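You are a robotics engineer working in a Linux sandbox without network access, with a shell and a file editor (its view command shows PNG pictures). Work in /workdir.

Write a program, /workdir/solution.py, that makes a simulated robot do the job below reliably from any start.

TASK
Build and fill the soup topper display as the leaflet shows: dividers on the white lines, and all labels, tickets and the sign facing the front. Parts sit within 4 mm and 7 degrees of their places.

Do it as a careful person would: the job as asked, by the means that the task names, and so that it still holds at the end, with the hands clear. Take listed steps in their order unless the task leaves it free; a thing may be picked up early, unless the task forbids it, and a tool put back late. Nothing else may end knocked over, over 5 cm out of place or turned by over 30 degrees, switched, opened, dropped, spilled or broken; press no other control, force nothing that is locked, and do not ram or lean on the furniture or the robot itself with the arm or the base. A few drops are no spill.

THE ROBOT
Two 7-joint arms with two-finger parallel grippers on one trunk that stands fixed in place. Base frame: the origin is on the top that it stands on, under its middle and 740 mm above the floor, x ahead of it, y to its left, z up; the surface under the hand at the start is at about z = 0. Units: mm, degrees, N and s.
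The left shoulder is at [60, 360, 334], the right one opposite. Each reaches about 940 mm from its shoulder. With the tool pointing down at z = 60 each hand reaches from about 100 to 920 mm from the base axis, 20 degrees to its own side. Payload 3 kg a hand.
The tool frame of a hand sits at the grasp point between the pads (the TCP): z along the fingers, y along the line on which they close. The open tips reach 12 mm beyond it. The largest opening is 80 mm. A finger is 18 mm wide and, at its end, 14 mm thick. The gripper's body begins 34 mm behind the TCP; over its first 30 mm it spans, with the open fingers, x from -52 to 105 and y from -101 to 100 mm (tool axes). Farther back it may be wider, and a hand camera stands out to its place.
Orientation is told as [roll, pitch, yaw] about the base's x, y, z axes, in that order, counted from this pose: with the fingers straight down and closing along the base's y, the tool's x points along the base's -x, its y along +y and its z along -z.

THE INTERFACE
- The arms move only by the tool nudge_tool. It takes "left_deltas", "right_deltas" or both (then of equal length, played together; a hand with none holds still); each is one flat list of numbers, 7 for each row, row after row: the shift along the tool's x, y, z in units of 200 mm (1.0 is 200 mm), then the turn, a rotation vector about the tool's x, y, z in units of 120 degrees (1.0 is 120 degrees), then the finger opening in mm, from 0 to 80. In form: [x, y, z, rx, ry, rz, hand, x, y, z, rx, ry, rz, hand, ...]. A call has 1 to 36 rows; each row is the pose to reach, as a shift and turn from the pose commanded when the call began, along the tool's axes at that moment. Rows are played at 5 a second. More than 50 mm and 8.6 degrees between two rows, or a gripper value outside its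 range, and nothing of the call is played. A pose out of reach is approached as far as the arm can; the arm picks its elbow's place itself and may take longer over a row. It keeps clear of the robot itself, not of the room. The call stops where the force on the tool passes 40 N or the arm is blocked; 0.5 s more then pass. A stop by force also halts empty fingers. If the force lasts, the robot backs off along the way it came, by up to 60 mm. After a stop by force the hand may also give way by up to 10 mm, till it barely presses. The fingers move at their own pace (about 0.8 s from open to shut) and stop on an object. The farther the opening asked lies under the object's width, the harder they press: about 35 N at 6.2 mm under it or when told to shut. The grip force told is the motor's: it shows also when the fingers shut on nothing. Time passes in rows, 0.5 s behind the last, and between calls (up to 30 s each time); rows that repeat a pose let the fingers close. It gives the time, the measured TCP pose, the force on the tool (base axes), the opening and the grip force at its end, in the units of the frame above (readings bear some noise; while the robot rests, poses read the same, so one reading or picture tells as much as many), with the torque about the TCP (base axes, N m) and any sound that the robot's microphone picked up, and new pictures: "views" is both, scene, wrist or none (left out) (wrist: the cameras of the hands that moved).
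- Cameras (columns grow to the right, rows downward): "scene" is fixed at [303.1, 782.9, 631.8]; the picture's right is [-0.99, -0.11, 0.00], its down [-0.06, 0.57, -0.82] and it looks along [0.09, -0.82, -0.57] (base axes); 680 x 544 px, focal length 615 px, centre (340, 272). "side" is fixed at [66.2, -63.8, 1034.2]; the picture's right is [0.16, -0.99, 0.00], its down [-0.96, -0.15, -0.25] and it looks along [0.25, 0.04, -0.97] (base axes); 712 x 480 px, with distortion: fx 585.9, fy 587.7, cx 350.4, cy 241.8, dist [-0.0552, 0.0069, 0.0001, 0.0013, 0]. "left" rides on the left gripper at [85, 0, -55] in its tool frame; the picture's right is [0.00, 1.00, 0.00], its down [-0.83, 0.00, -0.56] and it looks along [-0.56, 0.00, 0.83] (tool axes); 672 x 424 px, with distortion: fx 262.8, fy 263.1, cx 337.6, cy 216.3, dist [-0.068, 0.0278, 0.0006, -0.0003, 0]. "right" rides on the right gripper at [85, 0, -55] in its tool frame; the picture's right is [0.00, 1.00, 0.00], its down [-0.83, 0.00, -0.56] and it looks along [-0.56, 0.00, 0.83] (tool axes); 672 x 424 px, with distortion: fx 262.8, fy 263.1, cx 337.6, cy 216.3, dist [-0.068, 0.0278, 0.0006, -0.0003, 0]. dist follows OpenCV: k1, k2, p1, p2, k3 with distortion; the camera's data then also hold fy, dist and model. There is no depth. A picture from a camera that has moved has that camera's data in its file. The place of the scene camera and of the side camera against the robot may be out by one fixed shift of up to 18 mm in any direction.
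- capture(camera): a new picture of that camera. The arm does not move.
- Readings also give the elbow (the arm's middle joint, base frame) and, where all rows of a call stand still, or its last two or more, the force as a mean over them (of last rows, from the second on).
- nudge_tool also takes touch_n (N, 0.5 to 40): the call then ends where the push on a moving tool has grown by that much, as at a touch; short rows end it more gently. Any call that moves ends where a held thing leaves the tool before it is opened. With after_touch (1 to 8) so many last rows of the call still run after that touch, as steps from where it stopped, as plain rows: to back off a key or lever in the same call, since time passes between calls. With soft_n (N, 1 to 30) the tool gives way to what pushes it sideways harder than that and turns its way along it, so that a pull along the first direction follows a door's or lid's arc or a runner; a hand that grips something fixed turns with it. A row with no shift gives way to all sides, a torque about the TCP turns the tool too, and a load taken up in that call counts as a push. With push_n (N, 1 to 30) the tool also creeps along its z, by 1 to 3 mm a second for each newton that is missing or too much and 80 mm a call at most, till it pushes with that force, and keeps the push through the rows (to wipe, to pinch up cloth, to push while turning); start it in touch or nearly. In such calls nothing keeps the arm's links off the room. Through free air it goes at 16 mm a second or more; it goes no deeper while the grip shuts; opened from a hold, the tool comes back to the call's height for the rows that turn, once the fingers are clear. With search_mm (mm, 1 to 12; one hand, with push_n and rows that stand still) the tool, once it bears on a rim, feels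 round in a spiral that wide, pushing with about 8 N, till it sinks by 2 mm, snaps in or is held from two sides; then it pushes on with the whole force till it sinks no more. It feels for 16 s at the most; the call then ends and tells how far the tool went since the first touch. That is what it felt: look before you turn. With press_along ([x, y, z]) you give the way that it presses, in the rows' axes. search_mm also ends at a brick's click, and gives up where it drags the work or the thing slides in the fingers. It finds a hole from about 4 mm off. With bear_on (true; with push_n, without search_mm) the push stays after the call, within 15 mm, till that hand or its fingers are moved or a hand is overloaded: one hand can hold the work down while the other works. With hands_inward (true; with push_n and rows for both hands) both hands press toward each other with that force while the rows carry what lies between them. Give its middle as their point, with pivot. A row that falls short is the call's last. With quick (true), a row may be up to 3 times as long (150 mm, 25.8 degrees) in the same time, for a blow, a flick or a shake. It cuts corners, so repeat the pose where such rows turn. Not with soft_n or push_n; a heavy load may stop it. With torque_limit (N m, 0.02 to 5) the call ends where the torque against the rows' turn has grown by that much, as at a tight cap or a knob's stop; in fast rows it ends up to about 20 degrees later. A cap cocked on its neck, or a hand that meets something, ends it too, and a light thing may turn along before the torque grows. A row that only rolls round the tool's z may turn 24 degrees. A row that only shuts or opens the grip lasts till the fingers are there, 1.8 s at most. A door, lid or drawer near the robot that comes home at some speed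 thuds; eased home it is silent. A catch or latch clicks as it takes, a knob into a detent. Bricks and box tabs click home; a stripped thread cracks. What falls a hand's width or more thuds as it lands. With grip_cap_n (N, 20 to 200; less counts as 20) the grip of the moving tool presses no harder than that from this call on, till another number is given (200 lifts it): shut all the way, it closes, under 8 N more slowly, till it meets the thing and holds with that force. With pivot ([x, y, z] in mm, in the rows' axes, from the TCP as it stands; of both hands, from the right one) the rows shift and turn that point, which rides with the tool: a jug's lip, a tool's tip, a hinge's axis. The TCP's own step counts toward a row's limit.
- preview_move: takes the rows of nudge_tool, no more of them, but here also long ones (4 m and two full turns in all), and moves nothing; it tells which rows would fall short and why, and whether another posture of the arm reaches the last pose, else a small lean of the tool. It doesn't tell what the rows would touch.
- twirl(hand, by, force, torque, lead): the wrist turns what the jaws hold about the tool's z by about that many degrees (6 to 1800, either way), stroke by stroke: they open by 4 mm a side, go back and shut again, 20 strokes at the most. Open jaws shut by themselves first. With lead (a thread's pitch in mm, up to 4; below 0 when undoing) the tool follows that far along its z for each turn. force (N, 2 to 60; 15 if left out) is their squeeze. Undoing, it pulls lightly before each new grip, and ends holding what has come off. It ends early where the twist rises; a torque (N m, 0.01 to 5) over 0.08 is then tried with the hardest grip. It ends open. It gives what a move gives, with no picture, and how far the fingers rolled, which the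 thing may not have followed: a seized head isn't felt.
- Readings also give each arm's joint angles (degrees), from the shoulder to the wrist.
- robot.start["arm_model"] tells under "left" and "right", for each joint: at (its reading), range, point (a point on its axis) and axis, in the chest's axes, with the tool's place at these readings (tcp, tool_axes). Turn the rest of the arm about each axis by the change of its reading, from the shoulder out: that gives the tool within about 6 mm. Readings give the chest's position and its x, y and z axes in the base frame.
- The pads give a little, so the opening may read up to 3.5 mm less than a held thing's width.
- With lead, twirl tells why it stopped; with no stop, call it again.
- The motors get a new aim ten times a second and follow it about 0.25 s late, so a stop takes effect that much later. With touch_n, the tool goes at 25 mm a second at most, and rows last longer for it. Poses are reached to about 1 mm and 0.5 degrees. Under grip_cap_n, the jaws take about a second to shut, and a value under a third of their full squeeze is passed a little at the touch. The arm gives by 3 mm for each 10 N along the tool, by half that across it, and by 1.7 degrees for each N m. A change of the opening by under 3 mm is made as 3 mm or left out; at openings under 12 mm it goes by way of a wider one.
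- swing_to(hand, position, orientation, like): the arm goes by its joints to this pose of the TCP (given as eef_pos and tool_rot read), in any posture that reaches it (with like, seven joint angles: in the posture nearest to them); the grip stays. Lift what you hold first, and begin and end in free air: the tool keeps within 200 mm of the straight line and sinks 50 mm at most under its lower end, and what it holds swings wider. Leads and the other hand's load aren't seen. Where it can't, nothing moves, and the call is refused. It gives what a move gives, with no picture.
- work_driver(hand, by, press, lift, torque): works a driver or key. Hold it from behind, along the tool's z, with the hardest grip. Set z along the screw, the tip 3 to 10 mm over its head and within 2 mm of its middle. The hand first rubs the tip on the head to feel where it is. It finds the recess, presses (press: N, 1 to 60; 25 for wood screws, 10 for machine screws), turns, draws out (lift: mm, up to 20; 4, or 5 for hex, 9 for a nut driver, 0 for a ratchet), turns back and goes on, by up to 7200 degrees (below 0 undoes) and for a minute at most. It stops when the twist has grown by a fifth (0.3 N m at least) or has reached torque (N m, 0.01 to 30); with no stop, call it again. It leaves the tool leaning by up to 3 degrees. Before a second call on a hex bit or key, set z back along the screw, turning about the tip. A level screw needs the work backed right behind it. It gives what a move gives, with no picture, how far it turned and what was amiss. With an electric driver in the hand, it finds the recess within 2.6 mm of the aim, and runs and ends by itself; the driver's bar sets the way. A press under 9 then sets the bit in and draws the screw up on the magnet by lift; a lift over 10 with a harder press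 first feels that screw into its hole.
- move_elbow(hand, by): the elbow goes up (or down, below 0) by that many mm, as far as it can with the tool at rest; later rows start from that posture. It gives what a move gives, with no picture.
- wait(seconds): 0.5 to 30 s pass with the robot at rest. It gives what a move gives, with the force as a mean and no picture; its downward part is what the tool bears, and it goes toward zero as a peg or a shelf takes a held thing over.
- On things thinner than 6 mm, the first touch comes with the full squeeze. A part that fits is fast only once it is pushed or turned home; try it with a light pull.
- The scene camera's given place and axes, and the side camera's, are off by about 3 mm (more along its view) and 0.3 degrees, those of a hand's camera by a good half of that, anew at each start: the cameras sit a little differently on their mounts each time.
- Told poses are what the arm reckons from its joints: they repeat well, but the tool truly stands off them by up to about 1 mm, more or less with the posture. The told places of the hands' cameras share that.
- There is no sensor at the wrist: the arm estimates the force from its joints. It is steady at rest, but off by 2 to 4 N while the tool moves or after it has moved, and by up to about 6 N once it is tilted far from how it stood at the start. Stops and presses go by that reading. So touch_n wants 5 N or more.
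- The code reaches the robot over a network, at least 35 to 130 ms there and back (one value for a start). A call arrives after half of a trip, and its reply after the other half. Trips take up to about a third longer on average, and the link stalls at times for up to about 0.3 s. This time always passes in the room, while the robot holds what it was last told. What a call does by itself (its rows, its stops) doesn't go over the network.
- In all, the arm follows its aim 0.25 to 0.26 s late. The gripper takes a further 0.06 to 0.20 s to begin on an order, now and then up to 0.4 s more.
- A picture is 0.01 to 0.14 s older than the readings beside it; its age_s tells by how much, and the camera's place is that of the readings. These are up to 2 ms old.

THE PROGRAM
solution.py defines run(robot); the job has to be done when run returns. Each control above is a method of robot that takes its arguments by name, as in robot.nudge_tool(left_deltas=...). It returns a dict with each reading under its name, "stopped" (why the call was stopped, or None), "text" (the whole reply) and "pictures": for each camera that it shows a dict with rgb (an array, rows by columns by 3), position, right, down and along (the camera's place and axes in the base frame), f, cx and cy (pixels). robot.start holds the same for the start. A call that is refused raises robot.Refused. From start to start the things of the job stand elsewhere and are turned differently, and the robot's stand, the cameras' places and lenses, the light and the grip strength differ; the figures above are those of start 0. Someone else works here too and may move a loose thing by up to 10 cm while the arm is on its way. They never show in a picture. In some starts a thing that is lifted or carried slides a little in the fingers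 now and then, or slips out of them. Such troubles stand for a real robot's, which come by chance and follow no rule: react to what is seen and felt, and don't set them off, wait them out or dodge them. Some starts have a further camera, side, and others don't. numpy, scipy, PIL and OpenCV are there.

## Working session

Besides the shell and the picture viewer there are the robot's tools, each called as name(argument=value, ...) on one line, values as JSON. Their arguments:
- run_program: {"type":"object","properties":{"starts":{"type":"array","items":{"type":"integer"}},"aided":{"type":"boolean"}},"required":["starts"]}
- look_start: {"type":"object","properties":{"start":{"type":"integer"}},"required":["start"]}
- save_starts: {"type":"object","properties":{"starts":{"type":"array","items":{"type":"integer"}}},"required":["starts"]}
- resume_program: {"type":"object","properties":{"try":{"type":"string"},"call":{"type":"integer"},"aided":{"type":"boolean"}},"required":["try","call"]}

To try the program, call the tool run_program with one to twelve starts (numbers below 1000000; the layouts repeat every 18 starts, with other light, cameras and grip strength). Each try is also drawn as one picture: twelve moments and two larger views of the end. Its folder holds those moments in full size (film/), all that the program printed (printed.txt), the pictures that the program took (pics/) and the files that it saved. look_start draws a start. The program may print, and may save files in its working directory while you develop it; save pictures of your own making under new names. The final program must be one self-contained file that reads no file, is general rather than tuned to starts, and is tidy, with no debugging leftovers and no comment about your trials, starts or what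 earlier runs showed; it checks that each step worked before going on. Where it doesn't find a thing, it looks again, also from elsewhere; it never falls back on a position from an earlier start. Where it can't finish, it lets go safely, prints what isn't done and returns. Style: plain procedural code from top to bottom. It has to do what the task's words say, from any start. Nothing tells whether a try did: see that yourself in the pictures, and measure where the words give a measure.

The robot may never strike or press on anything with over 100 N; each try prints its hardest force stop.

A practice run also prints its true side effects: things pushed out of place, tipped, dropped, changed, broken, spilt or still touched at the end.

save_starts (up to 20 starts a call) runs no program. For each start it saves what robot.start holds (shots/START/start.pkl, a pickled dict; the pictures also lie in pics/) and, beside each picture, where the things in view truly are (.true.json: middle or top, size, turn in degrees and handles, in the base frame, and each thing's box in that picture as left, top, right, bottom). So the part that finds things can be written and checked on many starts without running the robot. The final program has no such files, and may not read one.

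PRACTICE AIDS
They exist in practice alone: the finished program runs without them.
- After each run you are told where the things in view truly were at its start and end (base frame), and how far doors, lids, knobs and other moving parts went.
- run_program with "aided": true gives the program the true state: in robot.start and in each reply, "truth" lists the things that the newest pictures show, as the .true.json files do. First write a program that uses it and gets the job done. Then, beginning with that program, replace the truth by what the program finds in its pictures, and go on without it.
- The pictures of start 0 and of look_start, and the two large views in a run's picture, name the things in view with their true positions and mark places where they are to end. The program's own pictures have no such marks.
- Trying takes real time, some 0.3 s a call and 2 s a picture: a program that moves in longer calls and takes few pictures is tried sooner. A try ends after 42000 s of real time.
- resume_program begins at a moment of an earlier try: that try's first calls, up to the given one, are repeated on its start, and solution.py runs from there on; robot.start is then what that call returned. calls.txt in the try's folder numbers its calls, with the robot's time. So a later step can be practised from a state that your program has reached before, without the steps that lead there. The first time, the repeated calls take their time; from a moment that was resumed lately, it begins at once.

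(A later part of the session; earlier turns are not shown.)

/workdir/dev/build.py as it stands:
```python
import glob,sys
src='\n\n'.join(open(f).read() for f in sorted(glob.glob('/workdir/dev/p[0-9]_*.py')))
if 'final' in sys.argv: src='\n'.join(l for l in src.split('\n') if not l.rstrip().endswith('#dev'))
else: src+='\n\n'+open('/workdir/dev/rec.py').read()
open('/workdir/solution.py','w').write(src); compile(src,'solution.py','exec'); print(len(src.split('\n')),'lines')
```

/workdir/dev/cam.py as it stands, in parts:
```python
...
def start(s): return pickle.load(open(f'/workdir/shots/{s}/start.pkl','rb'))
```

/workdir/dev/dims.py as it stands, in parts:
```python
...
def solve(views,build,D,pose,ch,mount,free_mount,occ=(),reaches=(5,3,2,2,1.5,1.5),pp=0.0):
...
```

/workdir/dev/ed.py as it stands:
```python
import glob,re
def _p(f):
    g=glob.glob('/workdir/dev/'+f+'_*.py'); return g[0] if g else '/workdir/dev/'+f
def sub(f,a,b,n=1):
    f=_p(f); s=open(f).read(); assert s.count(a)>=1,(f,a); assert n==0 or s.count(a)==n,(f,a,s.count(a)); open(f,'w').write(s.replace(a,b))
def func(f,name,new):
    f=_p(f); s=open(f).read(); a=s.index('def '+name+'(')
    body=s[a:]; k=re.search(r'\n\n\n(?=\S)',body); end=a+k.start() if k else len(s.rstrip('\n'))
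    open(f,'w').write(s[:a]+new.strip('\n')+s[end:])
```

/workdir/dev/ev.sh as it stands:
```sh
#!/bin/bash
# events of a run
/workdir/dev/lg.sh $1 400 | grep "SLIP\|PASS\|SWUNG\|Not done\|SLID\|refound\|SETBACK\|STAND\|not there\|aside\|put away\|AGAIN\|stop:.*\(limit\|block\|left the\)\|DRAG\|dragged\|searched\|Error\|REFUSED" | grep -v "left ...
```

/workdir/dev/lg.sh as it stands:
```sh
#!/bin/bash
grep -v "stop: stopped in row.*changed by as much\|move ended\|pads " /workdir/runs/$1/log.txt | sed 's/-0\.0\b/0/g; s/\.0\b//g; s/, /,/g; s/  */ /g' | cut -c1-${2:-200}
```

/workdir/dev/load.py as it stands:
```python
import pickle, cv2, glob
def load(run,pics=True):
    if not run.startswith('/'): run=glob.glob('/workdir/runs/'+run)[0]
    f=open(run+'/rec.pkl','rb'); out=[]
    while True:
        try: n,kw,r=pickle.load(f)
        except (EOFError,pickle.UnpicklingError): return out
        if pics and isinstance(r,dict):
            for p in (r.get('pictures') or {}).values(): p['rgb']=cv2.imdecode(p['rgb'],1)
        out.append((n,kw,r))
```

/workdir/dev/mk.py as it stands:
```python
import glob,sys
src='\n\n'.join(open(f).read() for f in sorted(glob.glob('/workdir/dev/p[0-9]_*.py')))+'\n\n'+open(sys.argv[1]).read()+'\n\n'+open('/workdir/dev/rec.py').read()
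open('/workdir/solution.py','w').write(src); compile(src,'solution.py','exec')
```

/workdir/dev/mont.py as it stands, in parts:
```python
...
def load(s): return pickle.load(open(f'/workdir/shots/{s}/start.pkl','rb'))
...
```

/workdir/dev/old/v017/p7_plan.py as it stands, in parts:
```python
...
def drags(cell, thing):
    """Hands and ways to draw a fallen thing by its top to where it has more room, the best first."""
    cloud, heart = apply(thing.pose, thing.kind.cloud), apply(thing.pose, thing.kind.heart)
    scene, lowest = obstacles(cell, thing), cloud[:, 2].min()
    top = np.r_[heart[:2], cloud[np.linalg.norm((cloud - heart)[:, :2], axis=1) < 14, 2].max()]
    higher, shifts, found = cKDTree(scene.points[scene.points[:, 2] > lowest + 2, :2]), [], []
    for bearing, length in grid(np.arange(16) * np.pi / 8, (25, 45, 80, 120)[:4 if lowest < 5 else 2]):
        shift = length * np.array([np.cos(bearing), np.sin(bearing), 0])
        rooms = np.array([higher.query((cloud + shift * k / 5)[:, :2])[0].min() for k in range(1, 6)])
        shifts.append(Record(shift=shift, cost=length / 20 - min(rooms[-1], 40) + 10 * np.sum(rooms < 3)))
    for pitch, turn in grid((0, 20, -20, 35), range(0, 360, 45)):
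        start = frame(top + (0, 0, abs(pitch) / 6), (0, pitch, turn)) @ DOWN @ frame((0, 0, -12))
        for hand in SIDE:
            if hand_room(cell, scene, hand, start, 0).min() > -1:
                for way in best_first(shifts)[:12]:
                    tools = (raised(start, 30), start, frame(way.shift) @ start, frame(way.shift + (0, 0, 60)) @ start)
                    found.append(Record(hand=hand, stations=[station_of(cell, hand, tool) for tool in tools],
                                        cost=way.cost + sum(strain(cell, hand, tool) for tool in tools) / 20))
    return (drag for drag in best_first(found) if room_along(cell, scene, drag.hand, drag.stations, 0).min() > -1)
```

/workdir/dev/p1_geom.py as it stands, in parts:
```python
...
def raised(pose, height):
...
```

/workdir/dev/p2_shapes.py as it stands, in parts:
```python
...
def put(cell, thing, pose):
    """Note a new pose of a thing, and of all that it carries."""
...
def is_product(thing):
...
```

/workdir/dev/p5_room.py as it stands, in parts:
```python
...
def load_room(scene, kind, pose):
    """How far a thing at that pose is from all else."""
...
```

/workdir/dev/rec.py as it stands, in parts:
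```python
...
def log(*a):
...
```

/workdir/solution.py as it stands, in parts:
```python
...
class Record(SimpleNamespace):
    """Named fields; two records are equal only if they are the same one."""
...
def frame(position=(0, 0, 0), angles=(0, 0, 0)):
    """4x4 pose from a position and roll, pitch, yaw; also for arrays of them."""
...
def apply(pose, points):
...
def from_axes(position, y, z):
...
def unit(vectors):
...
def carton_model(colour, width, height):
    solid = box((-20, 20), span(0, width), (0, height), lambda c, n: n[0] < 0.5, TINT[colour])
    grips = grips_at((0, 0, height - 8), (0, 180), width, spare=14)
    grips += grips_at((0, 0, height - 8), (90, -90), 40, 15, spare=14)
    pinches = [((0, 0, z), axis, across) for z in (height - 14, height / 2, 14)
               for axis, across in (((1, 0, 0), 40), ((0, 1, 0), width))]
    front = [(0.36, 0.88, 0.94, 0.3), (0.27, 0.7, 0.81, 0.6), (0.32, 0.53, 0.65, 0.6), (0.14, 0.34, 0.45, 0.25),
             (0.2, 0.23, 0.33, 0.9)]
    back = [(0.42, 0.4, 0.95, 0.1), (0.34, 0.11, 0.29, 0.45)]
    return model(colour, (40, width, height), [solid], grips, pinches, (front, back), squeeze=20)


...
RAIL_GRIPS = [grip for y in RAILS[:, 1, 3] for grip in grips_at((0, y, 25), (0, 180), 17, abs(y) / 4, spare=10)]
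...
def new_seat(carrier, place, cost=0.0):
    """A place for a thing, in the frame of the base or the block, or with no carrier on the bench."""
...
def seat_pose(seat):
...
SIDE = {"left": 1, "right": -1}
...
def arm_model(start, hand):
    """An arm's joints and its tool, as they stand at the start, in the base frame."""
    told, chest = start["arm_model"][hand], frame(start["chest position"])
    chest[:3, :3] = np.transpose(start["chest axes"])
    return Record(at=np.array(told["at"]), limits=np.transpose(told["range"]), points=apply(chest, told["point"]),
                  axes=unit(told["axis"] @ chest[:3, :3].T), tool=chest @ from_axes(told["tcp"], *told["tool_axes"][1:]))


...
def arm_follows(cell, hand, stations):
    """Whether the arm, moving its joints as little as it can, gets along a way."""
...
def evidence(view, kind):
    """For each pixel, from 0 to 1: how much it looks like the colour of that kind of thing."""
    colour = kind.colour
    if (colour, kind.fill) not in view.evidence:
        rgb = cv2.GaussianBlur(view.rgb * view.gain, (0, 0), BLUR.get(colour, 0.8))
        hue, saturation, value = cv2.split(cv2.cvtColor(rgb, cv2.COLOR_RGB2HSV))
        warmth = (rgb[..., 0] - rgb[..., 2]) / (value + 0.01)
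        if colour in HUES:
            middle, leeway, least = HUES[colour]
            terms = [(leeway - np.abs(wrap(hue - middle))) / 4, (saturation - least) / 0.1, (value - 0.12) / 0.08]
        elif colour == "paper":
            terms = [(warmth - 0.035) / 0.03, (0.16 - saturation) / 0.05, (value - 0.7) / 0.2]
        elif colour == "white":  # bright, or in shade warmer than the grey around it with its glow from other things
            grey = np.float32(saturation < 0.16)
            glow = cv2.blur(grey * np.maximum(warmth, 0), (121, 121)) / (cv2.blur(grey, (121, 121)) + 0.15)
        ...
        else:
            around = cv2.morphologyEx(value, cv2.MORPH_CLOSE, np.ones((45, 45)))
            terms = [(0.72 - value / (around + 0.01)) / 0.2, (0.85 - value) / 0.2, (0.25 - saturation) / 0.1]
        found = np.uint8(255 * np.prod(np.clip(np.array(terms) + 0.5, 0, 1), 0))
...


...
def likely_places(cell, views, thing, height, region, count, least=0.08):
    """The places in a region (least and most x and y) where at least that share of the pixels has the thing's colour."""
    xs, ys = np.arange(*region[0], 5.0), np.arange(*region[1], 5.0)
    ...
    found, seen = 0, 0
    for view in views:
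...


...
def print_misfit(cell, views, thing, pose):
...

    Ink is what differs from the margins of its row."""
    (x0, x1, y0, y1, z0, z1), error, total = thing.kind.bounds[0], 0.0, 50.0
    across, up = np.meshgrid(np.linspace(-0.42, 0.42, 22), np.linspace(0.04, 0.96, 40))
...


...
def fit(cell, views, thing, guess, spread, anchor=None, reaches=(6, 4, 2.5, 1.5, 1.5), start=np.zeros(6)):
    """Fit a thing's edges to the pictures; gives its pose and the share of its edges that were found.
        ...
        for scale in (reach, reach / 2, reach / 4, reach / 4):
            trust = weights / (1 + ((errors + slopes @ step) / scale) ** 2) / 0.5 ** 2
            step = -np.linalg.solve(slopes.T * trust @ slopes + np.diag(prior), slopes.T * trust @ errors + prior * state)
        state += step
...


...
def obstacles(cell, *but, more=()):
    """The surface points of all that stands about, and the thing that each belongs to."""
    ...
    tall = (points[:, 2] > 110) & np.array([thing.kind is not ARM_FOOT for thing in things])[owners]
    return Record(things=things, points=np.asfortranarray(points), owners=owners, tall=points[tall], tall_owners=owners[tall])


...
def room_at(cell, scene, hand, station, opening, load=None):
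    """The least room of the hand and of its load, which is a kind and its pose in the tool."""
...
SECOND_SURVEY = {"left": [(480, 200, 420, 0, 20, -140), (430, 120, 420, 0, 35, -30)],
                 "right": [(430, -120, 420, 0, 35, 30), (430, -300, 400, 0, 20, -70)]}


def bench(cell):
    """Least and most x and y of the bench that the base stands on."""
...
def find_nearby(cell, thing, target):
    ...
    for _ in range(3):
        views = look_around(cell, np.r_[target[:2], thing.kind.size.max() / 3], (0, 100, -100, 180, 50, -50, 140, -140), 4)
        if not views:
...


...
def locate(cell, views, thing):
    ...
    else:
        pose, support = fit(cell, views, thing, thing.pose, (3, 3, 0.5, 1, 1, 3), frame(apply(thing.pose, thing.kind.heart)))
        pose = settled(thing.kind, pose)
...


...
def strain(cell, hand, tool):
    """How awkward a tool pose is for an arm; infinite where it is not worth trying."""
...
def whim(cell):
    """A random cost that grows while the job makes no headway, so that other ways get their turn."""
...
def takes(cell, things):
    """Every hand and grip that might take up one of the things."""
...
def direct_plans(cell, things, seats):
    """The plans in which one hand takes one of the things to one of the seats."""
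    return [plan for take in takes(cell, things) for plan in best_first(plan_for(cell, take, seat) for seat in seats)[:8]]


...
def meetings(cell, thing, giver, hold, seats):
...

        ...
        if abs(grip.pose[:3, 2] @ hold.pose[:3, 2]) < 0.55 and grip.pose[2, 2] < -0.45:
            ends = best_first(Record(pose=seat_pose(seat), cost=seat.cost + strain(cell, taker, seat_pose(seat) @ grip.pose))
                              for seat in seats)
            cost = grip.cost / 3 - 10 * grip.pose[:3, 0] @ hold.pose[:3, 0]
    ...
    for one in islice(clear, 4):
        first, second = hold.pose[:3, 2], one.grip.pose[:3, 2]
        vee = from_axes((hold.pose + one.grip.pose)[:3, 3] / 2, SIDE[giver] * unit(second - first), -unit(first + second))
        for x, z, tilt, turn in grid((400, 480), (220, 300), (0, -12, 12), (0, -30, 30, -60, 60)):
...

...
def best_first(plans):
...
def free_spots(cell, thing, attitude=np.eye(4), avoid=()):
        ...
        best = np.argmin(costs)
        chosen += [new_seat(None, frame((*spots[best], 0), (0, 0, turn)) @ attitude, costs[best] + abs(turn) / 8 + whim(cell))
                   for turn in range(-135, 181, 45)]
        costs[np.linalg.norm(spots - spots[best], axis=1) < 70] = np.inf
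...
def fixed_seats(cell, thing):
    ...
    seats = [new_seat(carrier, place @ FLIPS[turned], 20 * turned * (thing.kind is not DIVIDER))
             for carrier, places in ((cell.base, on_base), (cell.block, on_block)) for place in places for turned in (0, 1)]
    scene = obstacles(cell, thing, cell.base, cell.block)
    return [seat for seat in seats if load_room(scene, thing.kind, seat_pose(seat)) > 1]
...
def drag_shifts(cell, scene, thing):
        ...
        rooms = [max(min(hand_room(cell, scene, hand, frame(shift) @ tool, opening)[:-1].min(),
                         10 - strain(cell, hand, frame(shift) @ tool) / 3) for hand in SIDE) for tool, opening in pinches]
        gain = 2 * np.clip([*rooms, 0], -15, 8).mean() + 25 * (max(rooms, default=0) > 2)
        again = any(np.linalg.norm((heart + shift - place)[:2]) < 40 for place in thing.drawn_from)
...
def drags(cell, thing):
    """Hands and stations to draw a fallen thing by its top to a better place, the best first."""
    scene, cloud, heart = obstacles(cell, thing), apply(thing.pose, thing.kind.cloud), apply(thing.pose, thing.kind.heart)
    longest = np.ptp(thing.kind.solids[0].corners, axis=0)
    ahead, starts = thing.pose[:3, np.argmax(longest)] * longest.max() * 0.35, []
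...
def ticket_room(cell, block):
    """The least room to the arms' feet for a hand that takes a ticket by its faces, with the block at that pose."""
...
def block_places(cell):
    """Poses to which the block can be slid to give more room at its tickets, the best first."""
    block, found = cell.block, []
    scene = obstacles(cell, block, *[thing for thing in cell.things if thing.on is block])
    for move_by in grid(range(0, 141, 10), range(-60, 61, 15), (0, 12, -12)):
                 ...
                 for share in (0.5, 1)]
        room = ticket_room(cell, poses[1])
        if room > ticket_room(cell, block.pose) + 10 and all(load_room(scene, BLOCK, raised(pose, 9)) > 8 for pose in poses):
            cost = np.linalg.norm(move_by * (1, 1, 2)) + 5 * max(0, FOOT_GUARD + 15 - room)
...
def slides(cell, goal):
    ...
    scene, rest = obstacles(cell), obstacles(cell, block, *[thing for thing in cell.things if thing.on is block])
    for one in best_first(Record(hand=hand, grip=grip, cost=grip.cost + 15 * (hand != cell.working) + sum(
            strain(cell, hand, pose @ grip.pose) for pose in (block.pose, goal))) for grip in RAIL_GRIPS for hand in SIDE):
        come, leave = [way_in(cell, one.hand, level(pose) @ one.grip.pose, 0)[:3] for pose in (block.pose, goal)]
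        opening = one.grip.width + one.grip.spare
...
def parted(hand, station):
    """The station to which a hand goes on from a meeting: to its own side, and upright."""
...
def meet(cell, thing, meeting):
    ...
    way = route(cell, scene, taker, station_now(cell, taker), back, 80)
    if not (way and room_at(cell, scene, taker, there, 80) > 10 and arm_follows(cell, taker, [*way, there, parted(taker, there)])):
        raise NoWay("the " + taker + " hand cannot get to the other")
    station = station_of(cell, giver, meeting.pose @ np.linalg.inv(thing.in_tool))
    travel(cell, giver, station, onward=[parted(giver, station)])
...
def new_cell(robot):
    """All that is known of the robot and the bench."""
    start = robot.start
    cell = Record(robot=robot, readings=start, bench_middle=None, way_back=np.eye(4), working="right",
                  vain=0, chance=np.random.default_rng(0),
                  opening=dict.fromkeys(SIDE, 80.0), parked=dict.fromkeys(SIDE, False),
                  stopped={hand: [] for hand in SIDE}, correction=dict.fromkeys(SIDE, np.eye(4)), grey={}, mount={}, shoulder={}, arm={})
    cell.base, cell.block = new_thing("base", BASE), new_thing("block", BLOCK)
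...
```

```bash
cd /workdir/dev && python3 - <<'E'
from ed import *
sub('p3','''    return Record(at=np.array(told["at"]), limits=np.transpose(told["range"]), points=apply(chest, told["point"]),
                  axes=unit(told["axis"] @ chest[:3, :3].T), tool=chest @ from_axes(told["tcp"], *told["tool_axes"][1:]))''',
'''    return Record(at=np.array(told["at"]), limits=np.transpose(told["range"]),
                  points=apply(chest, told["point"]), axes=unit(told["axis"] @ chest[:3, :3].T),
                  tool=chest @ from_axes(told["tcp"], *told["tool_axes"][1:]))''')
sub('p4',"The places in a region (least","Places in a region (least")
sub('p4','''            trust = weights / (1 + ((errors + slopes @ step) / scale) ** 2) / 0.5 ** 2
            step = -np.linalg.solve(slopes.T * trust @ slopes + np.diag(prior), slopes.T * trust @ errors + prior * state)''',
'''            trusted = slopes.T * weights / (1 + ((errors + slopes @ step) / scale) ** 2) / 0.5 ** 2
            step = -np.linalg.solve(trusted @ slopes + np.diag(prior), trusted @ errors + prior * state)''')
sub('p4','''            around = cv2.morphologyEx(value, cv2.MORPH_CLOSE, np.ones((45, 45)))
            terms = [(0.72 - value / (around + 0.01)) / 0.2''','''            ground = cv2.morphologyEx(value, cv2.MORPH_CLOSE, np.ones((45, 45)))
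            terms = [(0.72 - value / (ground + 0.01)) / 0.2''')
sub('p4','(x0, x1, y0, y1, z0, z1), error, total','(_, x1, y0, y1, z0, z1), error, total')
sub('p5','''owners=owners, tall=points[tall], tall_owners=owners[tall])''','''owners=owners,
                  tall=points[tall], tall_owners=owners[tall])''')
sub('p6','''(0, 100, -100, 180, 50, -50, 140, -140), 4)''','''ALL_ROUND, 4)''')
sub('p6','''(430, -300, 400, 0, 20, -70)]}
''','''(430, -300, 400, 0, 20, -70)]}
ALL_ROUND = (0, 100, -100, 180, 50, -50, 140, -140)  # bearings to look from
''')
sub('p6','''        pose, support = fit(cell, views, thing, thing.pose, (3, 3, 0.5, 1, 1, 3), frame(apply(thing.pose, thing.kind.heart)))''',
'''        anchor = frame(apply(thing.pose, thing.kind.heart))
        pose, support = fit(cell, views, thing, thing.pose, (3, 3, 0.5, 1, 1, 3), anchor)''')
sub('p7','''    return [plan for take in takes(cell, things) for plan in best_first(''','''    return [plan for take in takes(cell, things)
            for plan in best_first(''')
sub('p7','''            ends = best_first(Record(pose=seat_pose(seat), cost=seat.cost + strain(cell, taker, seat_pose(seat) @ grip.pose))
                              for seat in seats)''','''            ends = best_first(Record(pose=pose, cost=seat.cost + strain(cell, taker, pose @ grip.pose))
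                              for seat, pose in zip(seats, map(seat_pose, seats)))''')
sub('p7','''        first, second = hold.pose[:3, 2], one.grip.pose[:3, 2]
        vee = from_axes((hold.pose + one.grip.pose)[:3, 3] / 2, SIDE''','''        first, second, middle = hold.pose[:3, 2], one.grip.pose[:3, 2], (hold.pose + one.grip.pose)[:3, 3] / 2
        vee = from_axes(middle, SIDE''')
sub('p7','''        chosen += [new_seat(None, frame((*spots[best], 0), (0, 0, turn)) @ attitude, costs[best] + abs(turn) / 8 + whim(cell))
                   for turn in range(-135, 181, 45)]''','''        for turn in range(-135, 181, 45):
            place = frame((*spots[best], 0), (0, 0, turn)) @ attitude
            chosen.append(new_seat(None, place, costs[best] + abs(turn) / 8 + whim(cell)))''')
sub('p7','''(cell.block, on_block)) for place in places for turned in (0, 1)]''','''(cell.block, on_block))
             for place in places for turned in (0, 1)]''')
sub('p7',''' / 3) for hand in SIDE) for tool, opening in pinches]''',''' / 3) for hand in SIDE)
                 for tool, opening in pinches]''')
sub('p7','''    scene, cloud, heart = obstacles(cell, thing), apply(thing.pose, thing.kind.cloud), apply(thing.pose, thing.kind.heart)
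    longest = np.ptp(thing.kind.solids[0].corners, axis=0)''','''    cloud, heart = apply(thing.pose, thing.kind.cloud), apply(thing.pose, thing.kind.heart)
    scene, longest = obstacles(cell, thing), np.ptp(thing.kind.solids[0].corners, axis=0)''')
sub('p7','''        room = ticket_room(cell, poses[1])
        if room > ticket_room(cell, block.pose) + 10 and all(''','''        room = ticket_room(cell, poses[1])
        if room > present + 10 and all(''')
sub('p7','''    block, found = cell.block, []
    scene = obstacles(cell, block, *[''','''    block, present, found = cell.block, ticket_room(cell, cell.block.pose), []
    scene = obstacles(cell, block, *[''')
sub('p7','''    for one in best_first(Record(hand=hand, grip=grip, cost=grip.cost + 15 * (hand != cell.working) + sum(
            strain(cell, hand, pose @ grip.pose) for pose in (block.pose, goal))) for grip in RAIL_GRIPS for hand in SIDE):
''','''    ways = [Record(hand=hand, grip=grip) for grip in RAIL_GRIPS for hand in SIDE]
    for one in ways:
        strains = [strain(cell, one.hand, pose @ one.grip.pose) for pose in (block.pose, goal)]
        one.cost = one.grip.cost + 15 * (one.hand != cell.working) + sum(strains)
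    for one in best_first(ways):
''')
sub('p8','''    if not (way and room_at(cell, scene, taker, there, 80) > 10 and arm_follows(cell, taker, [*way, there, parted(taker, there)])):
''','''    if not (way and room_at(cell, scene, taker, there, 80) > 10
            and arm_follows(cell, taker, [*way, there, parted(taker, there)])):
''')
sub('p8','''                  vain=0, chance=np.random.default_rng(0),
                  opening=dict.fromkeys(SIDE, 80.0), parked=dict.fromkeys(SIDE, False),
                  stopped={hand: [] for hand in SIDE}, correction=dict.fromkeys(SIDE, np.eye(4)), grey={}, mount={}, shoulder={}, arm={})''',
'''                  vain=0, chance=np.random.default_rng(0), grey={}, mount={}, shoulder={}, arm={},
                  opening=dict.fromkeys(SIDE, 80.0), parked=dict.fromkeys(SIDE, False),
                  stopped={hand: [] for hand in SIDE}, correction=dict.fromkeys(SIDE, np.eye(4)))''')
sub('p8','''    """All that is known of the robot and the bench."""''','''    """All that is known of the robot and the bench.

    vain counts the rounds since a step was last done; way_back leads from the block to where it first stood."""''')
sub('p2','lambda c, n: n[0] < 0.5','lambda centre, normal: normal[0] < 0.5')
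E
awk 'length>120 && !/#dev$/ {print FILENAME":"FNR": "$0}' p[0-9]_*.py; cd ..; python3 dev/build.py final; cp solution.py dev/old/final030.py
```

```text
2480 lines
```

```bash
cd /workdir && ls shots | tr '\n' ' '; ls shots/0 shots/0/pics; cat > dev/t71.py <<'E'
import glob,re,json,numpy as np,collections
P=collections.defaultdict(list)
for f in sorted(glob.glob('/workdir/runs/0[123]*/log.txt')):
    run=f.split('/')[-2]; k=int(run.split('start')[1])%18
    T={}
    for g in glob.glob('/workdir/shots/%d/**/*.true.json'%k,recursive=True):
        d=json.load(open(g)); d=d if isinstance(d,list) else d.get('things',d)
        for t in d: T[t['name'],round(t['centre'][0]),round(t['centre'][1])]=1
    out=[]
    for m in re.finditer(r'\[(\d+)\] +(found)? *(herb|crouton|chili) \w+ \[([-\d.]+), ([-\d.]+), (-?0\.\d)\]',open(f).read()):
        p=np.array([float(m[4]),float(m[5])]); d=min([np.hypot(x-p[0],y-p[1]) for n,x,y in T if m[3] in n] or [999])
        if d>8: out.append('%s:%s%s %d'%(m[1],m[3][:4],'F' if m[2] else '',d))
    if out: print(run,out[:5])
E
python3 dev/t71.py
```

```text
0 1 10 11 12 13 14 15 16 17 2 3 4 5 6 7 8 9 shots/0:
pics
start.pkl

shots/0/pics:
000_left.json
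000_left.png
000_left.true.json
000_right.json
000_right.png
000_right.true.json
000_scene.json
000_scene.png
000_scene.true.json
000_side.json
000_side.png
000_side.true.json
011_start16 ['154:crou 78', '302:crou 78']
012_start16 ['138:crou 79', '386:herbF 536', '422:herbF 510']
012_start7 ['141:crou 67', '213:crou 122', '243:crou 123', '260:crou 67']
012_start8 ['180:crou 73']
015_start0 ['218:herb 104', '230:herb 104', '302:crou 81', '312:crou 81', '357:crou 84']
016_start6 ['228:chil 264']
017_start6 ['275:chil 591', '519:herb 62', '578:chil 270', '631:herb 100', '677:crou 131']
018_start2 ['216:crou 77', '852:crou 77', '904:crou 79', '1046:chil 126', '1074:chil 125']
018_start3 ['496:crou 9', '511:crou 158', '538:herb 92']
018_start7 ['473:crou 126']
020_start4 ['13:crouF 104']
021_start14 ['277:chil 578', '308:chil 242', '365:crou 92', '376:crou 92', '397:crou 735']
021_start15 ['254:crou 618', '450:chil 557', '513:crou 617', '590:chil 626', '657:crou 332']
021_start3 ['173:crou 80', '396:crou 81', '411:crou 68', '464:crou 115', '476:crou 115']
022_start19 ['267:crou 227', '333:crou 228']
022_start22 ['13:crouF 103', '213:chil 107', '435:crou 102', '469:chil 107']
022_start23 ['191:chil 459', '394:chil 459']
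022_start24 ['173:chil 263', '371:chil 84', '529:chil 84', '554:chil 264']
023_start26 ['339:herb 67', '352:herb 66']
023_start27 ['517:chil 275', '608:chil 275']
023_start29 ['126:crou 89', '646:crou 219', '737:herb 489', '750:herb 489', '777:crou 89']
024_start38 ['353:crou 74']
024_start39 ['171:crou 82', '302:crou 82', '314:crou 67']
025_start20 ['85:crou 75', '311:crou 75']
025_start21 ['161:crou 82', '302:crou 82', '314:crou 69', '373:crou 69']
025_start34 ['274:crou 110', '401:crou 110']
025_start35 ['157:chil 112', '388:crou 113', '419:crou 113', '471:chil 112']
026_start25 ['173:crou 125', '320:crou 124']
026_start32 ['312:chil 578', '438:chil 215', '483:chil 174', '497:chil 175', '532:chil 579']
026_start33 ['214:crou 612', '355:crou 612', '428:chil 611', '490:chil 204', '560:crou 330']
026_start34 ['314:crou 152', '467:crou 152']
026_start47 ['119:crou 99', '344:herb 490', '355:herb 490', '406:crou 99']
027_start38 ['225:crou 51', '238:crou 117']
027_start39 ['160:crou 83', '339:crou 83', '365:crou 83']
027_start43 ['399:crou 125', '808:herb 621', '837:herb 621', '886:crou 125', '999:chil 75']
028_start22 ['13:crouF 103', '189:chil 97', '414:crou 102', '445:crou 68', '523:chil 97']
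028_start23 ['13:chilF 8', '397:chil 461', '690:herb 614', '718:herb 614', '821:chil 461']
028_start38 ['194:crou 75', '898:herb 53', '950:crou 74']
029_start40 ['13:crouF 104', '208:chil 109', '360:crou 103', '385:crou 103', '436:chil 109']
029_start42 ['253:chil 263', '376:chil 263']
029_start49 ['404:crou 174']
029_start56 ['87:crou 77', '334:crou 77']
029_start61 ['182:crou 105', '352:crou 104']
```

```bash
cd /workdir && cat > dev/exp_move.py <<'E'
# experiment: shifts what is believed, as if somebody had moved the thing
_advance=advance; _mv={}
def advance(cell,steps,group):
    g=_mv.setdefault('g',np.random.default_rng([1,int(cell.robot.start['pictures']['left']['rgb'].sum())]))
    if cell.vain==0 and g.random()<0.5:
        own=[t for t in cell.things if t.name==group and t.on is None] or [cell.block]
        for t in [cell.base] if g.random()<0.3 else own:
            scene=obstacles(cell,t,*[o for o in cell.things if o.on is t])
            for _ in range(200):
                a=g.uniform(0,6.3); d=g.uniform(15,100); p=frame((d*np.cos(a),d*np.sin(a),0))@t.pose@frame(angles=(0,0,g.uniform(-15,15)))
                if load_room(scene,t.kind,raised(p,15))>14 and p[0,3]>(150 if is_product(t) else 290):
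                    put(cell,t,p); t.views=[]; log('SETBACK-MOVED',t.name,d,p[:3,3]); break
    _advance(cell,steps,group)
E
python3 dev/mk.py dev/exp_move.py
```

```text
(no output)
```

run_program(starts=[9,12,16,5], aided=true)

```text
start 9: the program ran to its end; ended at 765 s after 525 calls; force stops 0; side effects: none; picture: runs/030_start9/film.png
truly, at the start (base frame, mm): lane divider middle [362.0, 353.0, 29.0], turned -70.0 degrees; lane divider middle [377.0, 313.0, 29.0], turned -70.0 degrees; lane divider middle [391.0, 274.0, 29.0], turned -70.0 degrees; lane divider middle [406.0, 235.0, 29.0], turned -70.0 degrees; header sign middle [478.0, 329.0, 83.0], turned -70.0 degrees; herb salt carton middle [300.0, -163.0, 31.0], turned -73.0 degrees; herb salt carton middle [161.0, -27.0, 31.0], turned -150.0 degrees; green price ticket middle [292.0, 260.0, 30.0], turned -70.0 degrees; crouton carton middle [422.0, -418.0, 46.0], turned -27.0 degrees; crouton carton middle [573.0, -341.0, 46.0], turned -158.0 degrees; yellow price ticket middle [270.0, 319.0, 30.0], turned -70.0 degrees; chili oil bottle middle [204.0, -286.0, 53.0], turned 34.0 degrees; chili oil bottle middle [425.0, -249.0, 53.0], turned 89.0 degrees; red price ticket middle [314.0, 201.0, 30.0], turned -70.0 degrees; leaflet middle [678.0, -10.0, 133.0], turned -91.0 degrees; display base middle [418.0, 8.0, 20.0], turned -90.0 degrees
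truly, at the end (base frame, mm): lane divider middle [419.0, -64.0, 31.0], turned -90.0 degrees; lane divider middle [418.0, -28.0, 31.0], turned -90.0 degrees; lane divider middle [418.0, 32.0, 31.0], turned -90.0 degrees; lane divider middle [417.0, 80.0, 31.0], turned -90.0 degrees; header sign middle [494.0, 8.0, 85.0], turned -90.0 degrees; herb salt carton middle [397.0, -45.0, 43.0], turned -90.0 degrees; herb salt carton middle [439.0, -46.0, 43.0], turned -90.0 degrees; green price ticket middle [339.0, -45.0, 32.0], turned -90.0 degrees; crouton carton middle [397.0, 2.0, 58.0], turned -90.0 degrees; crouton carton middle [440.0, 2.0, 58.0], turned -90.0 degrees; yellow price ticket middle [339.0, 2.0, 32.0], turned -90.0 degrees; chili oil bottle middle [398.0, 56.0, 65.0], turned -89.0 degrees; chili oil bottle middle [440.0, 56.0, 65.0], turned -91.0 degrees; red price ticket middle [339.0, 56.0, 32.0], turned -90.0 degrees; drying board middle [298.0, 800.0, 20.0], turned -90.0 degrees

start 12: the program ran to its end; ended at 487 s after 340 calls; force stops 0; side effects: none; picture: runs/030_start12/film.png
truly, at the start (base frame, mm): lane divider middle [374.0, 336.0, 29.0], turned -103.0 degrees; lane divider middle [365.0, 295.0, 29.0], turned -103.0 degrees; lane divider middle [355.0, 255.0, 29.0], turned -103.0 degrees; lane divider middle [345.0, 214.0, 29.0], turned -103.0 degrees; header sign middle [457.0, 252.0, 83.0], turned -103.0 degrees; herb salt carton middle [430.0, -139.0, 31.0], turned -145.0 degrees; herb salt carton middle [317.0, -165.0, 31.0], turned 18.0 degrees; green price ticket middle [264.0, 298.0, 30.0], turned -103.0 degrees; crouton carton middle [235.0, -347.0, 46.0], turned -105.0 degrees; crouton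 carton middle [455.0, -278.0, 46.0], turned -158.0 degrees; yellow price ticket middle [279.0, 359.0, 30.0], turned -103.0 degrees; chili oil bottle middle [412.0, -381.0, 53.0], turned -140.0 degrees; chili oil bottle middle [661.0, -313.0, 53.0], turned -36.0 degrees; red price ticket middle [250.0, 237.0, 30.0], turned -103.0 degrees; leaflet middle [668.0, 16.0, 133.0], turned -88.0 degrees; display base middle [418.0, 8.0, 20.0], turned -90.0 degrees
truly, at the end (base frame, mm): lane divider middle [417.0, -64.0, 31.0], turned -90.0 degrees; lane divider middle [418.0, -28.0, 31.0], turned -90.0 degrees; lane divider middle [417.0, 32.0, 31.0], turned -90.0 degrees; lane divider middle [419.0, 79.0, 31.0], turned -90.0 degrees; header sign middle [477.0, 254.0, 83.0], turned -104.0 degrees; herb salt carton middle [430.0, -139.0, 31.0], turned -145.0 degrees; herb salt carton middle [317.0, -165.0, 31.0], turned 18.0 degrees; green price ticket middle [283.0, 301.0, 30.0], turned -104.0 degrees; crouton carton middle [235.0, -347.0, 46.0], turned -105.0 degrees; crouton carton middle [455.0, -278.0, 46.0], turned -158.0 degrees; yellow price ticket middle [339.0, 2.0, 32.0], turned -90.0 degrees; chili oil bottle middle [412.0, -381.0, 53.0], turned -140.0 degrees; chili oil bottle middle [661.0, -313.0, 53.0], turned -36.0 degrees; red price ticket middle [269.0, 239.0, 30.0], turned -104.0 degrees; parts block middle [379.0, 278.0, 18.0], turned -104.0 degrees; leaflet middle [668.0, 16.0, 133.0], turned -88.0 degrees
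Not done: green ticket, red ticket, herb carton, herb carton, crouton carton, crouton carton, chili bottle, chili bottle, sign (there is no clear way for the right hand)

start 16: the program ran to its end; ended at 1287 s after 755 calls; force stops 2, the hardest at 40 N; side effects: none; picture: runs/030_start16/film.png
truly, at the start (base frame, mm): lane divider middle [372.0, 312.0, 29.0], turned -80.0 degrees; lane divider middle [379.0, 271.0, 29.0], turned -80.0 degrees; lane divider middle [386.0, 229.0, 29.0], turned -80.0 degrees; lane divider middle [393.0, 188.0, 29.0], turned -80.0 degrees; header sign middle [481.0, 267.0, 83.0], turned -80.0 degrees; herb salt carton middle [529.0, -196.0, 31.0], turned -57.0 degrees; herb salt carton middle [205.0, -215.0, 31.0], turned 159.0 degrees; green price ticket middle [286.0, 233.0, 30.0], turned -80.0 degrees; crouton carton middle [510.0, -402.0, 46.0], turned 176.0 degrees; crouton carton middle [250.0, -98.0, 46.0], turned 12.0 degrees; yellow price ticket middle [275.0, 295.0, 30.0], turned -80.0 degrees; chili oil bottle middle [455.0, -258.0, 53.0], turned 129.0 degrees; chili oil bottle middle [221.0, -314.0, 53.0], turned 120.0 degrees; red price ticket middle [297.0, 171.0, 30.0], turned -80.0 degrees; leaflet middle [675.0, 12.0, 133.0], turned -93.0 degrees; parts block middle [382.0, 250.0, 18.0], turned -80.0 degrees
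truly, at the end (base frame, mm): lane divider middle [418.0, -114.0, 31.0], turned -90.0 degrees; lane divider middle [417.0, -78.0, 31.0], turned -90.0 degrees; lane divider middle [417.0, -18.0, 31.0], turned -90.0 degrees; lane divider middle [418.0, 30.0, 31.0], turned -90.0 degrees; header sign middle [494.0, -41.0, 85.0], turned -90.0 degrees; herb salt carton middle [397.0, -97.0, 43.0], turned -90.0 degrees; herb salt carton middle [440.0, -96.0, 43.0], turned -90.0 degrees; green price ticket middle [339.0, -96.0, 32.0], turned -90.0 degrees; crouton carton middle [397.0, -48.0, 58.0], turned -90.0 degrees; crouton carton middle [439.0, -48.0, 58.0], turned -90.0 degrees; yellow price ticket middle [339.0, -48.0, 32.0], turned -90.0 degrees; chili oil bottle middle [438.0, 5.0, 65.0], turned -92.0 degrees; chili oil bottle middle [398.0, 6.0, 65.0], turned -91.0 degrees; red price ticket middle [340.0, 6.0, 32.0], turned -90.0 degrees

start 5: the program ran to its end; ended at 1123 s after 766 calls; force stops 0; side effects: none; picture: runs/030_start5/film.png
truly, at the start (base frame, mm): lane divider middle [298.0, 305.0, 29.0], turned -64.0 degrees; lane divider middle [316.0, 267.0, 29.0], turned -64.0 degrees; lane divider middle [335.0, 229.0, 29.0], turned -64.0 degrees; lane divider middle [353.0, 192.0, 29.0], turned -64.0 degrees; header sign middle [416.0, 292.0, 83.0], turned -64.0 degrees; herb salt carton middle [226.0, -106.0, 31.0], turned -129.0 degrees; herb salt carton middle [327.0, -287.0, 31.0], turned -123.0 degrees; green price ticket middle [237.0, 206.0, 30.0], turned -64.0 degrees; crouton carton middle [320.0, -485.0, 46.0], turned -130.0 degrees; crouton carton middle [105.0, -223.0, 46.0], turned 158.0 degrees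; yellow price ticket middle [210.0, 262.0, 30.0], turned -64.0 degrees; chili oil bottle middle [401.0, -399.0, 53.0], turned 138.0 degrees; chili oil bottle middle [317.0, -190.0, 53.0], turned 106.0 degrees; red price ticket middle [265.0, 149.0, 30.0], turned -64.0 degrees; leaflet middle [613.0, -151.0, 133.0], turned -96.0 degrees; display base middle [368.0, -42.0, 20.0], turned -90.0 degrees
truly, at the end (base frame, mm): lane divider middle [369.0, -114.0, 31.0], turned -90.0 degrees; lane divider middle [367.0, -78.0, 31.0], turned -90.0 degrees; lane divider middle [368.0, -18.0, 31.0], turned -90.0 degrees; lane divider middle [367.0, 30.0, 31.0], turned -90.0 degrees; header sign middle [442.0, -42.0, 85.0], turned -90.0 degrees; herb salt carton middle [390.0, -96.0, 43.0], turned -90.0 degrees; herb salt carton middle [345.0, -96.0, 43.0], turned -90.0 degrees; green price ticket middle [290.0, -96.0, 32.0], turned -90.0 degrees; crouton carton middle [389.0, -47.0, 58.0], turned -91.0 degrees; crouton carton middle [345.0, -48.0, 58.0], turned -90.0 degrees; yellow price ticket middle [288.0, -48.0, 32.0], turned -90.0 degrees; chili oil bottle middle [347.0, 8.0, 65.0], turned -89.0 degrees; chili oil bottle middle [390.0, 6.0, 65.0], turned -91.0 degrees; red price ticket middle [289.0, 6.0, 32.0], turned -90.0 degrees; drying board middle [248.0, 750.0, 20.0], turned -90.0 degrees
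```

```bash
cd /workdir && cp dev/old/final030.py solution.py; for r in 9 12 16 5; do echo "== $r"; dev/ev.sh 030_start$r 100 | grep -v "SLID\|searched" | head -42; done
```

```text
== 9
[65] SETBACK-MOVED block 59 [326.5,299.4,-0.5]
[70] SETBACK the block is not where it was
[197] SETBACK-MOVED block 25.4 [399.2,273.6,-0.3]
[203] SETBACK the block is not where it was
[441] REFUSED swing_to it found no way there; nothing moved
[459] SETBACK-MOVED block 78 [371.3,217.6,-0.3]
[463] SETBACK the block is not where it was
== 12
[13] SETBACK-MOVED block 16.3 [346.2,266.8,0]
[20] SETBACK the block is not where it was
[170] SETBACK-MOVED block 25.1 [348.4,254.3,-0.5]
[181] SETBACK the yellow ticket is not where it was
[183] REFUSED swing_to it found no way there; nothing moved
[215] SETBACK the block is not where it was
[261] REFUSED swing_to it found no way there; nothing moved
[264] refound yellow ticket [279.6,360.8,31.9] up [0,0,1] block ERR [-0.4,0.8,1.9] -0.1 tilt 0.9/0
[264] REFUSED swing_to it found no way there; nothing moved
[307] SETBACK-MOVED block 63.9 [437.1,252.4,-0.3]
[312] SETBACK the green ticket is not where it was
[329] SETBACK the block is not where it was
[329] SETBACK there is no clear way for the right hand
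== 16
[125] SETBACK-MOVED block 49.3 [333.8,253.7,-0.3]
[131] SETBACK the block is not where it was
[133] REFUSED swing_to it found no way there; nothing moved
[195] aside: crouton carton [250.7,-98.2,0]
[239] stop 8 (right hand): at 40 N 
[249] SETBACK-MOVED block 69.2 [424.4,195.7,-0.2]
[254] SETBACK the block is not where it was
[334] stop 4 (left hand): the held thing left the tool; the commanded pose is now the measured one
[334] SLIP herb carton [205.3,-215.4,24.1] 23.2
[353] refound herb carton [205.3,-214.9,32.6] up [0,0,1] None ERR [0.3,0.1,1.6] 0 tilt 0.3/0
[401] SETBACK-MOVED crouton carton 43 [221.3,-24,0]
[401] SETBACK-MOVED crouton carton 20.4 [512.3,-421,0]
[411] not there any more: crouton carton [179.4,-11.8,0] 0 1123
[427] refound crouton carton [179.5,-12.3,47.3] up [0,0,1] None ERR [0.5,-0.3,1.3] -0.3 tilt 0.1/0
[477] stop 10 (right hand): the held thing left the tool; the commanded pose is now the measured one
[477] SLIP crouton carton [477.7,-305.2,158.6] 35
[508] refound crouton carton [411.5,-389.2,27.1] up [0,1,0] None ERR [-0.5,-0.2,1.1] -0.5 tilt 90.1/
[508] STAND UP crouton carton
[519] stop 4 (right hand): the held thing left the tool; the commanded pose is now the measured one
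[519] SLIP crouton carton [447.1,-359.6,134] 27.2
[522] SWUNG right [7,-8,-4,147,-14,57,-26] [6,-6,-3,138,0,47,3]
[537] refound crouton carton [434.2,-369.5,27.1] up [0,1,0] None ERR [0.2,-0.5,1.1] -0.3 tilt 89.9/9
[537] STAND UP crouton carton
[553] PASS crouton carton right [480,-10,203.1,0,59.7,-89.9] [479.9,9.9,235.7,0,60.1,90.1]
[563] put away crouton carton [605,362.9,0] 34.9
[587] refound crouton carton [604.7,363.1,47.2] up [0,0,1] None ERR [0.7,0.1,1.2] -0.7 tilt 0.2/0
[637] stop 16 (left hand): at 40 N 
[647] SETBACK-MOVED chili bottle 96 [260.1,-225.7,0]
[652] SETBACK the chili bottle is not where it was
[689] refound chili bottle [221.4,-314.5,54] up [0,0,1] None ERR [0.4,-0.5,1] -0.9 tilt 0.5/0
[699] REFUSED swing_to it found no way there; nothing moved
== 5
[13] SETBACK-MOVED block 18.2 [308.9,256.5,0]
[19] SETBACK the block is not where it was
[84] SETBACK-MOVED block 16.5 [333.8,263.1,-0.5]
[89] SETBACK the block is not where it was
[208] SETBACK-MOVED block 49 [292.1,282.6,-0.4]
[236] aside: chili bottle [317,-189.7,0]
[275] SETBACK the block is not where it was
[405] SETBACK-MOVED herb carton 55.8 [285.9,-325.3,0]
[405] SETBACK-MOVED herb carton 84.3 [173.4,-40.5,0]
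[411] SETBACK the herb carton is not where it was
[444] not there any more: herb carton [285.9,-325.3,0] 0.2 3313
[444] refound herb carton [226.1,-106.2,32.4] up [0,0,1] None ERR [0.1,-0.2,1.4] 0.1 tilt 0.4/0
[444] SETBACK more things have moved
[461] refound herb carton [326.7,-287.6,32.4] up [0,0,1] None ERR [-0.3,-0.6,1.4] -0.3 tilt 0.2/0
[484] REFUSED swing_to it found no way there; nothing moved
[614] SETBACK-MOVED chili bottle 80.9 [395.8,-316.7,0]
[623] SETBACK the chili bottle is not where it was
[659] refound chili bottle [400.7,-398.8,53.4] up [0,0,1] None ERR [-0.3,0.2,0.4] 0.7 tilt 0/0
[687] SETBACK-MOVED block 60.3 [320,308.6,-0.3]
[695] SETBACK the block is not where it was
```

```bash
cd /workdir && dev/lg.sh 030_start12 200 | awk -F'[][]' '($2>=170 && $2<=264) || $2>=307' | grep -v "might be" | uniq | head -50; dev/lg.sh 030_start16 200 | awk -F'[][]' '($2>=630 && $2<=640)'; python3 dev/calls.py 030_start16 634 640 | cut -c1-200
```

```text
[170] base [418.6,9.1,-0.6] 0 support 0.97 swell -0.04
[170] base [418.7,7.6,-0.9] 0 support 0.90 swell -0.04
[170] SETBACK-MOVED block 25.1 [348.4,254.3,-0.5]
[170] STEP yellow ticket [-79,-6] 270 
[170] try yellow ticket right [277.6,346.8,44.5,0,0,70.2] [339.6,1.7,46,-0.1,0.1,90] width 3 cost 27.7 room 3.9
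[171] unwound [41,8,16,131,-21,43,114] [56,8,1,132,-18,42,111] [52,8,5,132,-19,42,112] room 30
[172] preview: 19 right hand would fall short: row 8 (row 8: the arm would meet the other arm; short by 35 mm and 0 degrees; another posture of the arm reaches the last pose)
[173] preview: 19 right hand would fall short: row 8 (row 8: the arm would meet the other arm; short by 35 mm and 0 degrees; another posture of the arm reaches the last pose)
[174] preview: 19 right hand would fall short: row 8 (row 8: the arm would meet the other arm; short by 47 mm and 0 degrees; another posture of the arm reaches the last pose)
[175] preview: 11 right hand would fall short: row 8 (row 8: the arm would meet the other arm; short by 35 mm and 0 degrees; another posture of the arm reaches the last pose)
[176] preview: 11 right hand would fall short: row 8 (row 8: the arm would meet the other arm; short by 35 mm and 0 degrees; another posture of the arm reaches the last pose)
[177] preview: 11 right hand would fall short: row 8 (row 8: the arm would meet the other arm; short by 47 mm and 0 degrees; another posture of the arm reaches the last pose)
[177] try yellow ticket right [277.6,346.8,44.5,0,-10,70.2] [339.6,1.7,46,-0.1,-9.9,90] width 3 cost 49.1 room 2.9
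[181] block [355.9,258.5,0] -13.6 support 0.51 swell 0.01
[181] yellow ticket [275.5,342.9,10] -16.7 support 0.35 match 0.67 477 ERR [-4.9,-17,0] -2.7 tilt 1.2/0
[181] SETBACK the yellow ticket is not where it was
[183] REFUSED swing_to it found no way there; nothing moved
[183] unwound [30,55,59,84,-55,60,30] [44,42,35,86,-31,50,20] [30,55,59,84,-55,60,30] room 30
[190] unwound [-3,77,88,112,-80,72,8] [0,51,73,114,-57,50,0] [1,49,71,114,-55,49,0] room 30
[191] unwound [1,49,71,114,-55,49,0] [14,31,53,116,-30,37,-14] [16,30,52,117,-28,36,-16] room 30
[192] unwound [16,30,52,117,-28,36,-16] [41,21,25,118,-3,33,-32] [41,21,25,118,-3,33,-32] room 30
[193] unwound [41,21,25,118,-3,33,-32] [65,19,1,118,10,33,-42] [64,19,1,117,10,34,-41] room 30
[194] preview: 11 right hand would fall short: row 11 (row 11: the arm would meet the other arm; short by 10 mm and 0 degrees; no clear posture reaches the last pose from here; it does
[195] preview: 11 right hand would fall short: row 11 (row 11: the arm would meet the other arm; short by 10 mm and 0 degrees; no clear posture reaches the last pose from here; it does
[196] preview: 11 right hand would fall short: row 11 (row 11: the arm would meet the other arm; short by 10 mm and 0 degrees; no clear posture reaches the last pose from here; it does
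[200] REFUSED swing_to it found no way there; nothing moved
[200] unwound [43,28,26,116,-32,4,-164] [73,24,2,116,19,4,-203] [43,28,26,116,-32,4,-164] room 30
[201] preview: 8 right hand would fall short: row 8 (row 8: the arm would meet the other arm; short by 8 mm and 0 degrees; no clear posture reaches the last pose from here; it does wi
[202] preview: 8 right hand would fall short: row 8 (row 8: the arm would meet the other arm; short by 8 mm and 0 degrees; no clear posture reaches the last pose from here; it does wi
[203] preview: 8 right hand would fall short: row 8 (row 8: the arm would meet the other arm; short by 8 mm and 0 degrees; no clear posture reaches the last pose from here; it does wi
[203] REFUSED swing_to it found no way there; nothing moved
[203] unwound [43,28,26,116,-32,4,-164] [73,24,2,116,19,4,-203] [43,28,26,116,-32,4,-164] room 30
[204] preview: 11 right hand would fall short: row 11 (row 11: the arm would meet the other arm; short by 59 mm and 0 degrees; no clear posture reaches the last pose from here; it does
[205] preview: 11 right hand would fall short: row 11 (row 11: the arm would meet the other arm; short by 59 mm and 0 degrees; no clear posture reaches the last pose from here; it does
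[206] preview: 11 right hand would fall short: row 11 (row 11: the arm would meet the other arm; short by 59 mm and 0 degrees; no clear posture reaches the last pose from here; it does
[206] REFUSED swing_to it found no way there; nothing moved
[206] unwound [43,28,26,116,-32,4,-164] [73,24,2,116,19,4,-203] [43,28,26,116,-32,4,-164] room 30
[207] preview: 11 right hand would fall short: row 4,5,6,7,8,9,10,11 (row 4: the arm would meet the other arm; short by 2 mm and 18 degrees; no clear posture reaches the last po
[208] preview: 11 right hand would fall short: row 4,5,6,7,8,9,10,11 (row 4: the arm would meet the other arm; short by 2 mm and 18 degrees; no clear posture reaches the last po
[209] preview: 11 right hand would fall short: row 4,5,6,7,8,9,10,11 (row 4: the arm would meet the other arm; short by 2 mm and 18 degrees; no clear posture reaches the last po
[209] REFUSED swing_to it found no way there; nothing moved
[209] unwound [43,28,26,116,-32,4,-164] [73,24,2,116,19,4,-203] [43,28,26,116,-32,4,-164] room 30
[210] preview: 17 right hand would fall short: row 4,5,6,7,8,9,10,11,12,13,14,15,16,17 (row 4: the arm would meet the other arm; short by 2 mm and 13 degrees; no clear pos
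[211] preview: 17 right hand would fall short: row 4,5,6,7,8,9,10,11,12,13,14,15,16,17 (row 4: the arm would meet the other arm; short by 2 mm and 13 degrees; no clear pos
[212] preview: 17 right hand would fall short: row 4,5,6,7,8,9,10,11,12,13,14,15,16,17 (row 4: the arm would meet the other arm; short by 2 mm and 13 degrees; no clear pos
[212] REFUSED swing_to it found no way there; nothing moved
[212] unwound [43,28,26,116,-32,4,-164] [73,24,2,116,19,4,-203] [43,28,26,116,-32,4,-164] room 30
[212] arm cannot follow right [302.8,301.6,260.7] [164,97,-164,32,164,64,-188] -248.7
[212] REFUSED swing_to it found no way there; nothing moved
[212] unwound [43,28,26,116,-32,4,-164] [73,24,2,116,19,4,-203] [43,28,26,116,-32,4,-164] room 30
[633] base [418.6,-42.4,-0.5] -0.1 support 0.82 swell -0.15
[633] held chili bottle 1 ERR [1.3,0.7,-0.7] 1.8 tilt 0.4/1
[633] off aim [0.4,-0.2,-0.2,-0.1,0.3,0.9]
[635] base [418.8,-42.5,-0.7] -0.1 support 0.84 swell -0.16
[635] held chili bottle 1 ERR [1.4,0.2,-0.8] 1.3 tilt 0.3/1
[635] off aim [0.2,-0.2,0.1,0.1,-0.5,0.4]
[637] stop: stopped in row 16 (left hand): the force on the tool passed its limit at 40 N (the readings are from after the stop); the commanded pose is now the me
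[637] lowered: short 0.8 lateral [-0.3,0.4] [0.3,-0.1,0.5] 23.8
[640] base [418.6,-42.3,-0.6] -0.1 support 0.84 swell -0.13
[640] chili bottle [438.7,4.9,10.9] -0.1 support 0.79 match 0.93 1582 ERR [0.6,0.1,-1.1] 1.9 tilt 0.3/0
634 nudge left 3 {} 1078.0 [440.8, 5.2, 173.9] [0.1, 0.2, -60.7] 23.8 44.1 [-0.3, -0.9, 1.0] 
635 captu left 0 {} 
636 nudge left 2 {} 1079.6 [440.6, 5.4, 171.7] [-0.1, -0.5, -61.2] 23.8 44.3 [-0.5, -0.7, 0.5] 
637 nudge left 16 {'touch_n': 7} 1083.3 [440.2, 5.7, 117.6] [-0.1, -0.5, -61.2] 23.8 44.4 [0.3, -0.1, 0.5] stopped in row 16 (left hand): the force on the tool passed its limit 
638 nudge left 3 {} 1084.8 [440.2, 5.7, 117.5] [-0.1, -0.5, -61.2] 33.8 0.1 [0.5, -0.1, 1.0] 
639 nudge left 8 {} 1087.0 [440.5, 6.1, 183.1] [-0.1, -0.5, -61.2] 33.8 0.1 [-0.4, -0.2, 0.5] 
640 captu left 0 {} 
```

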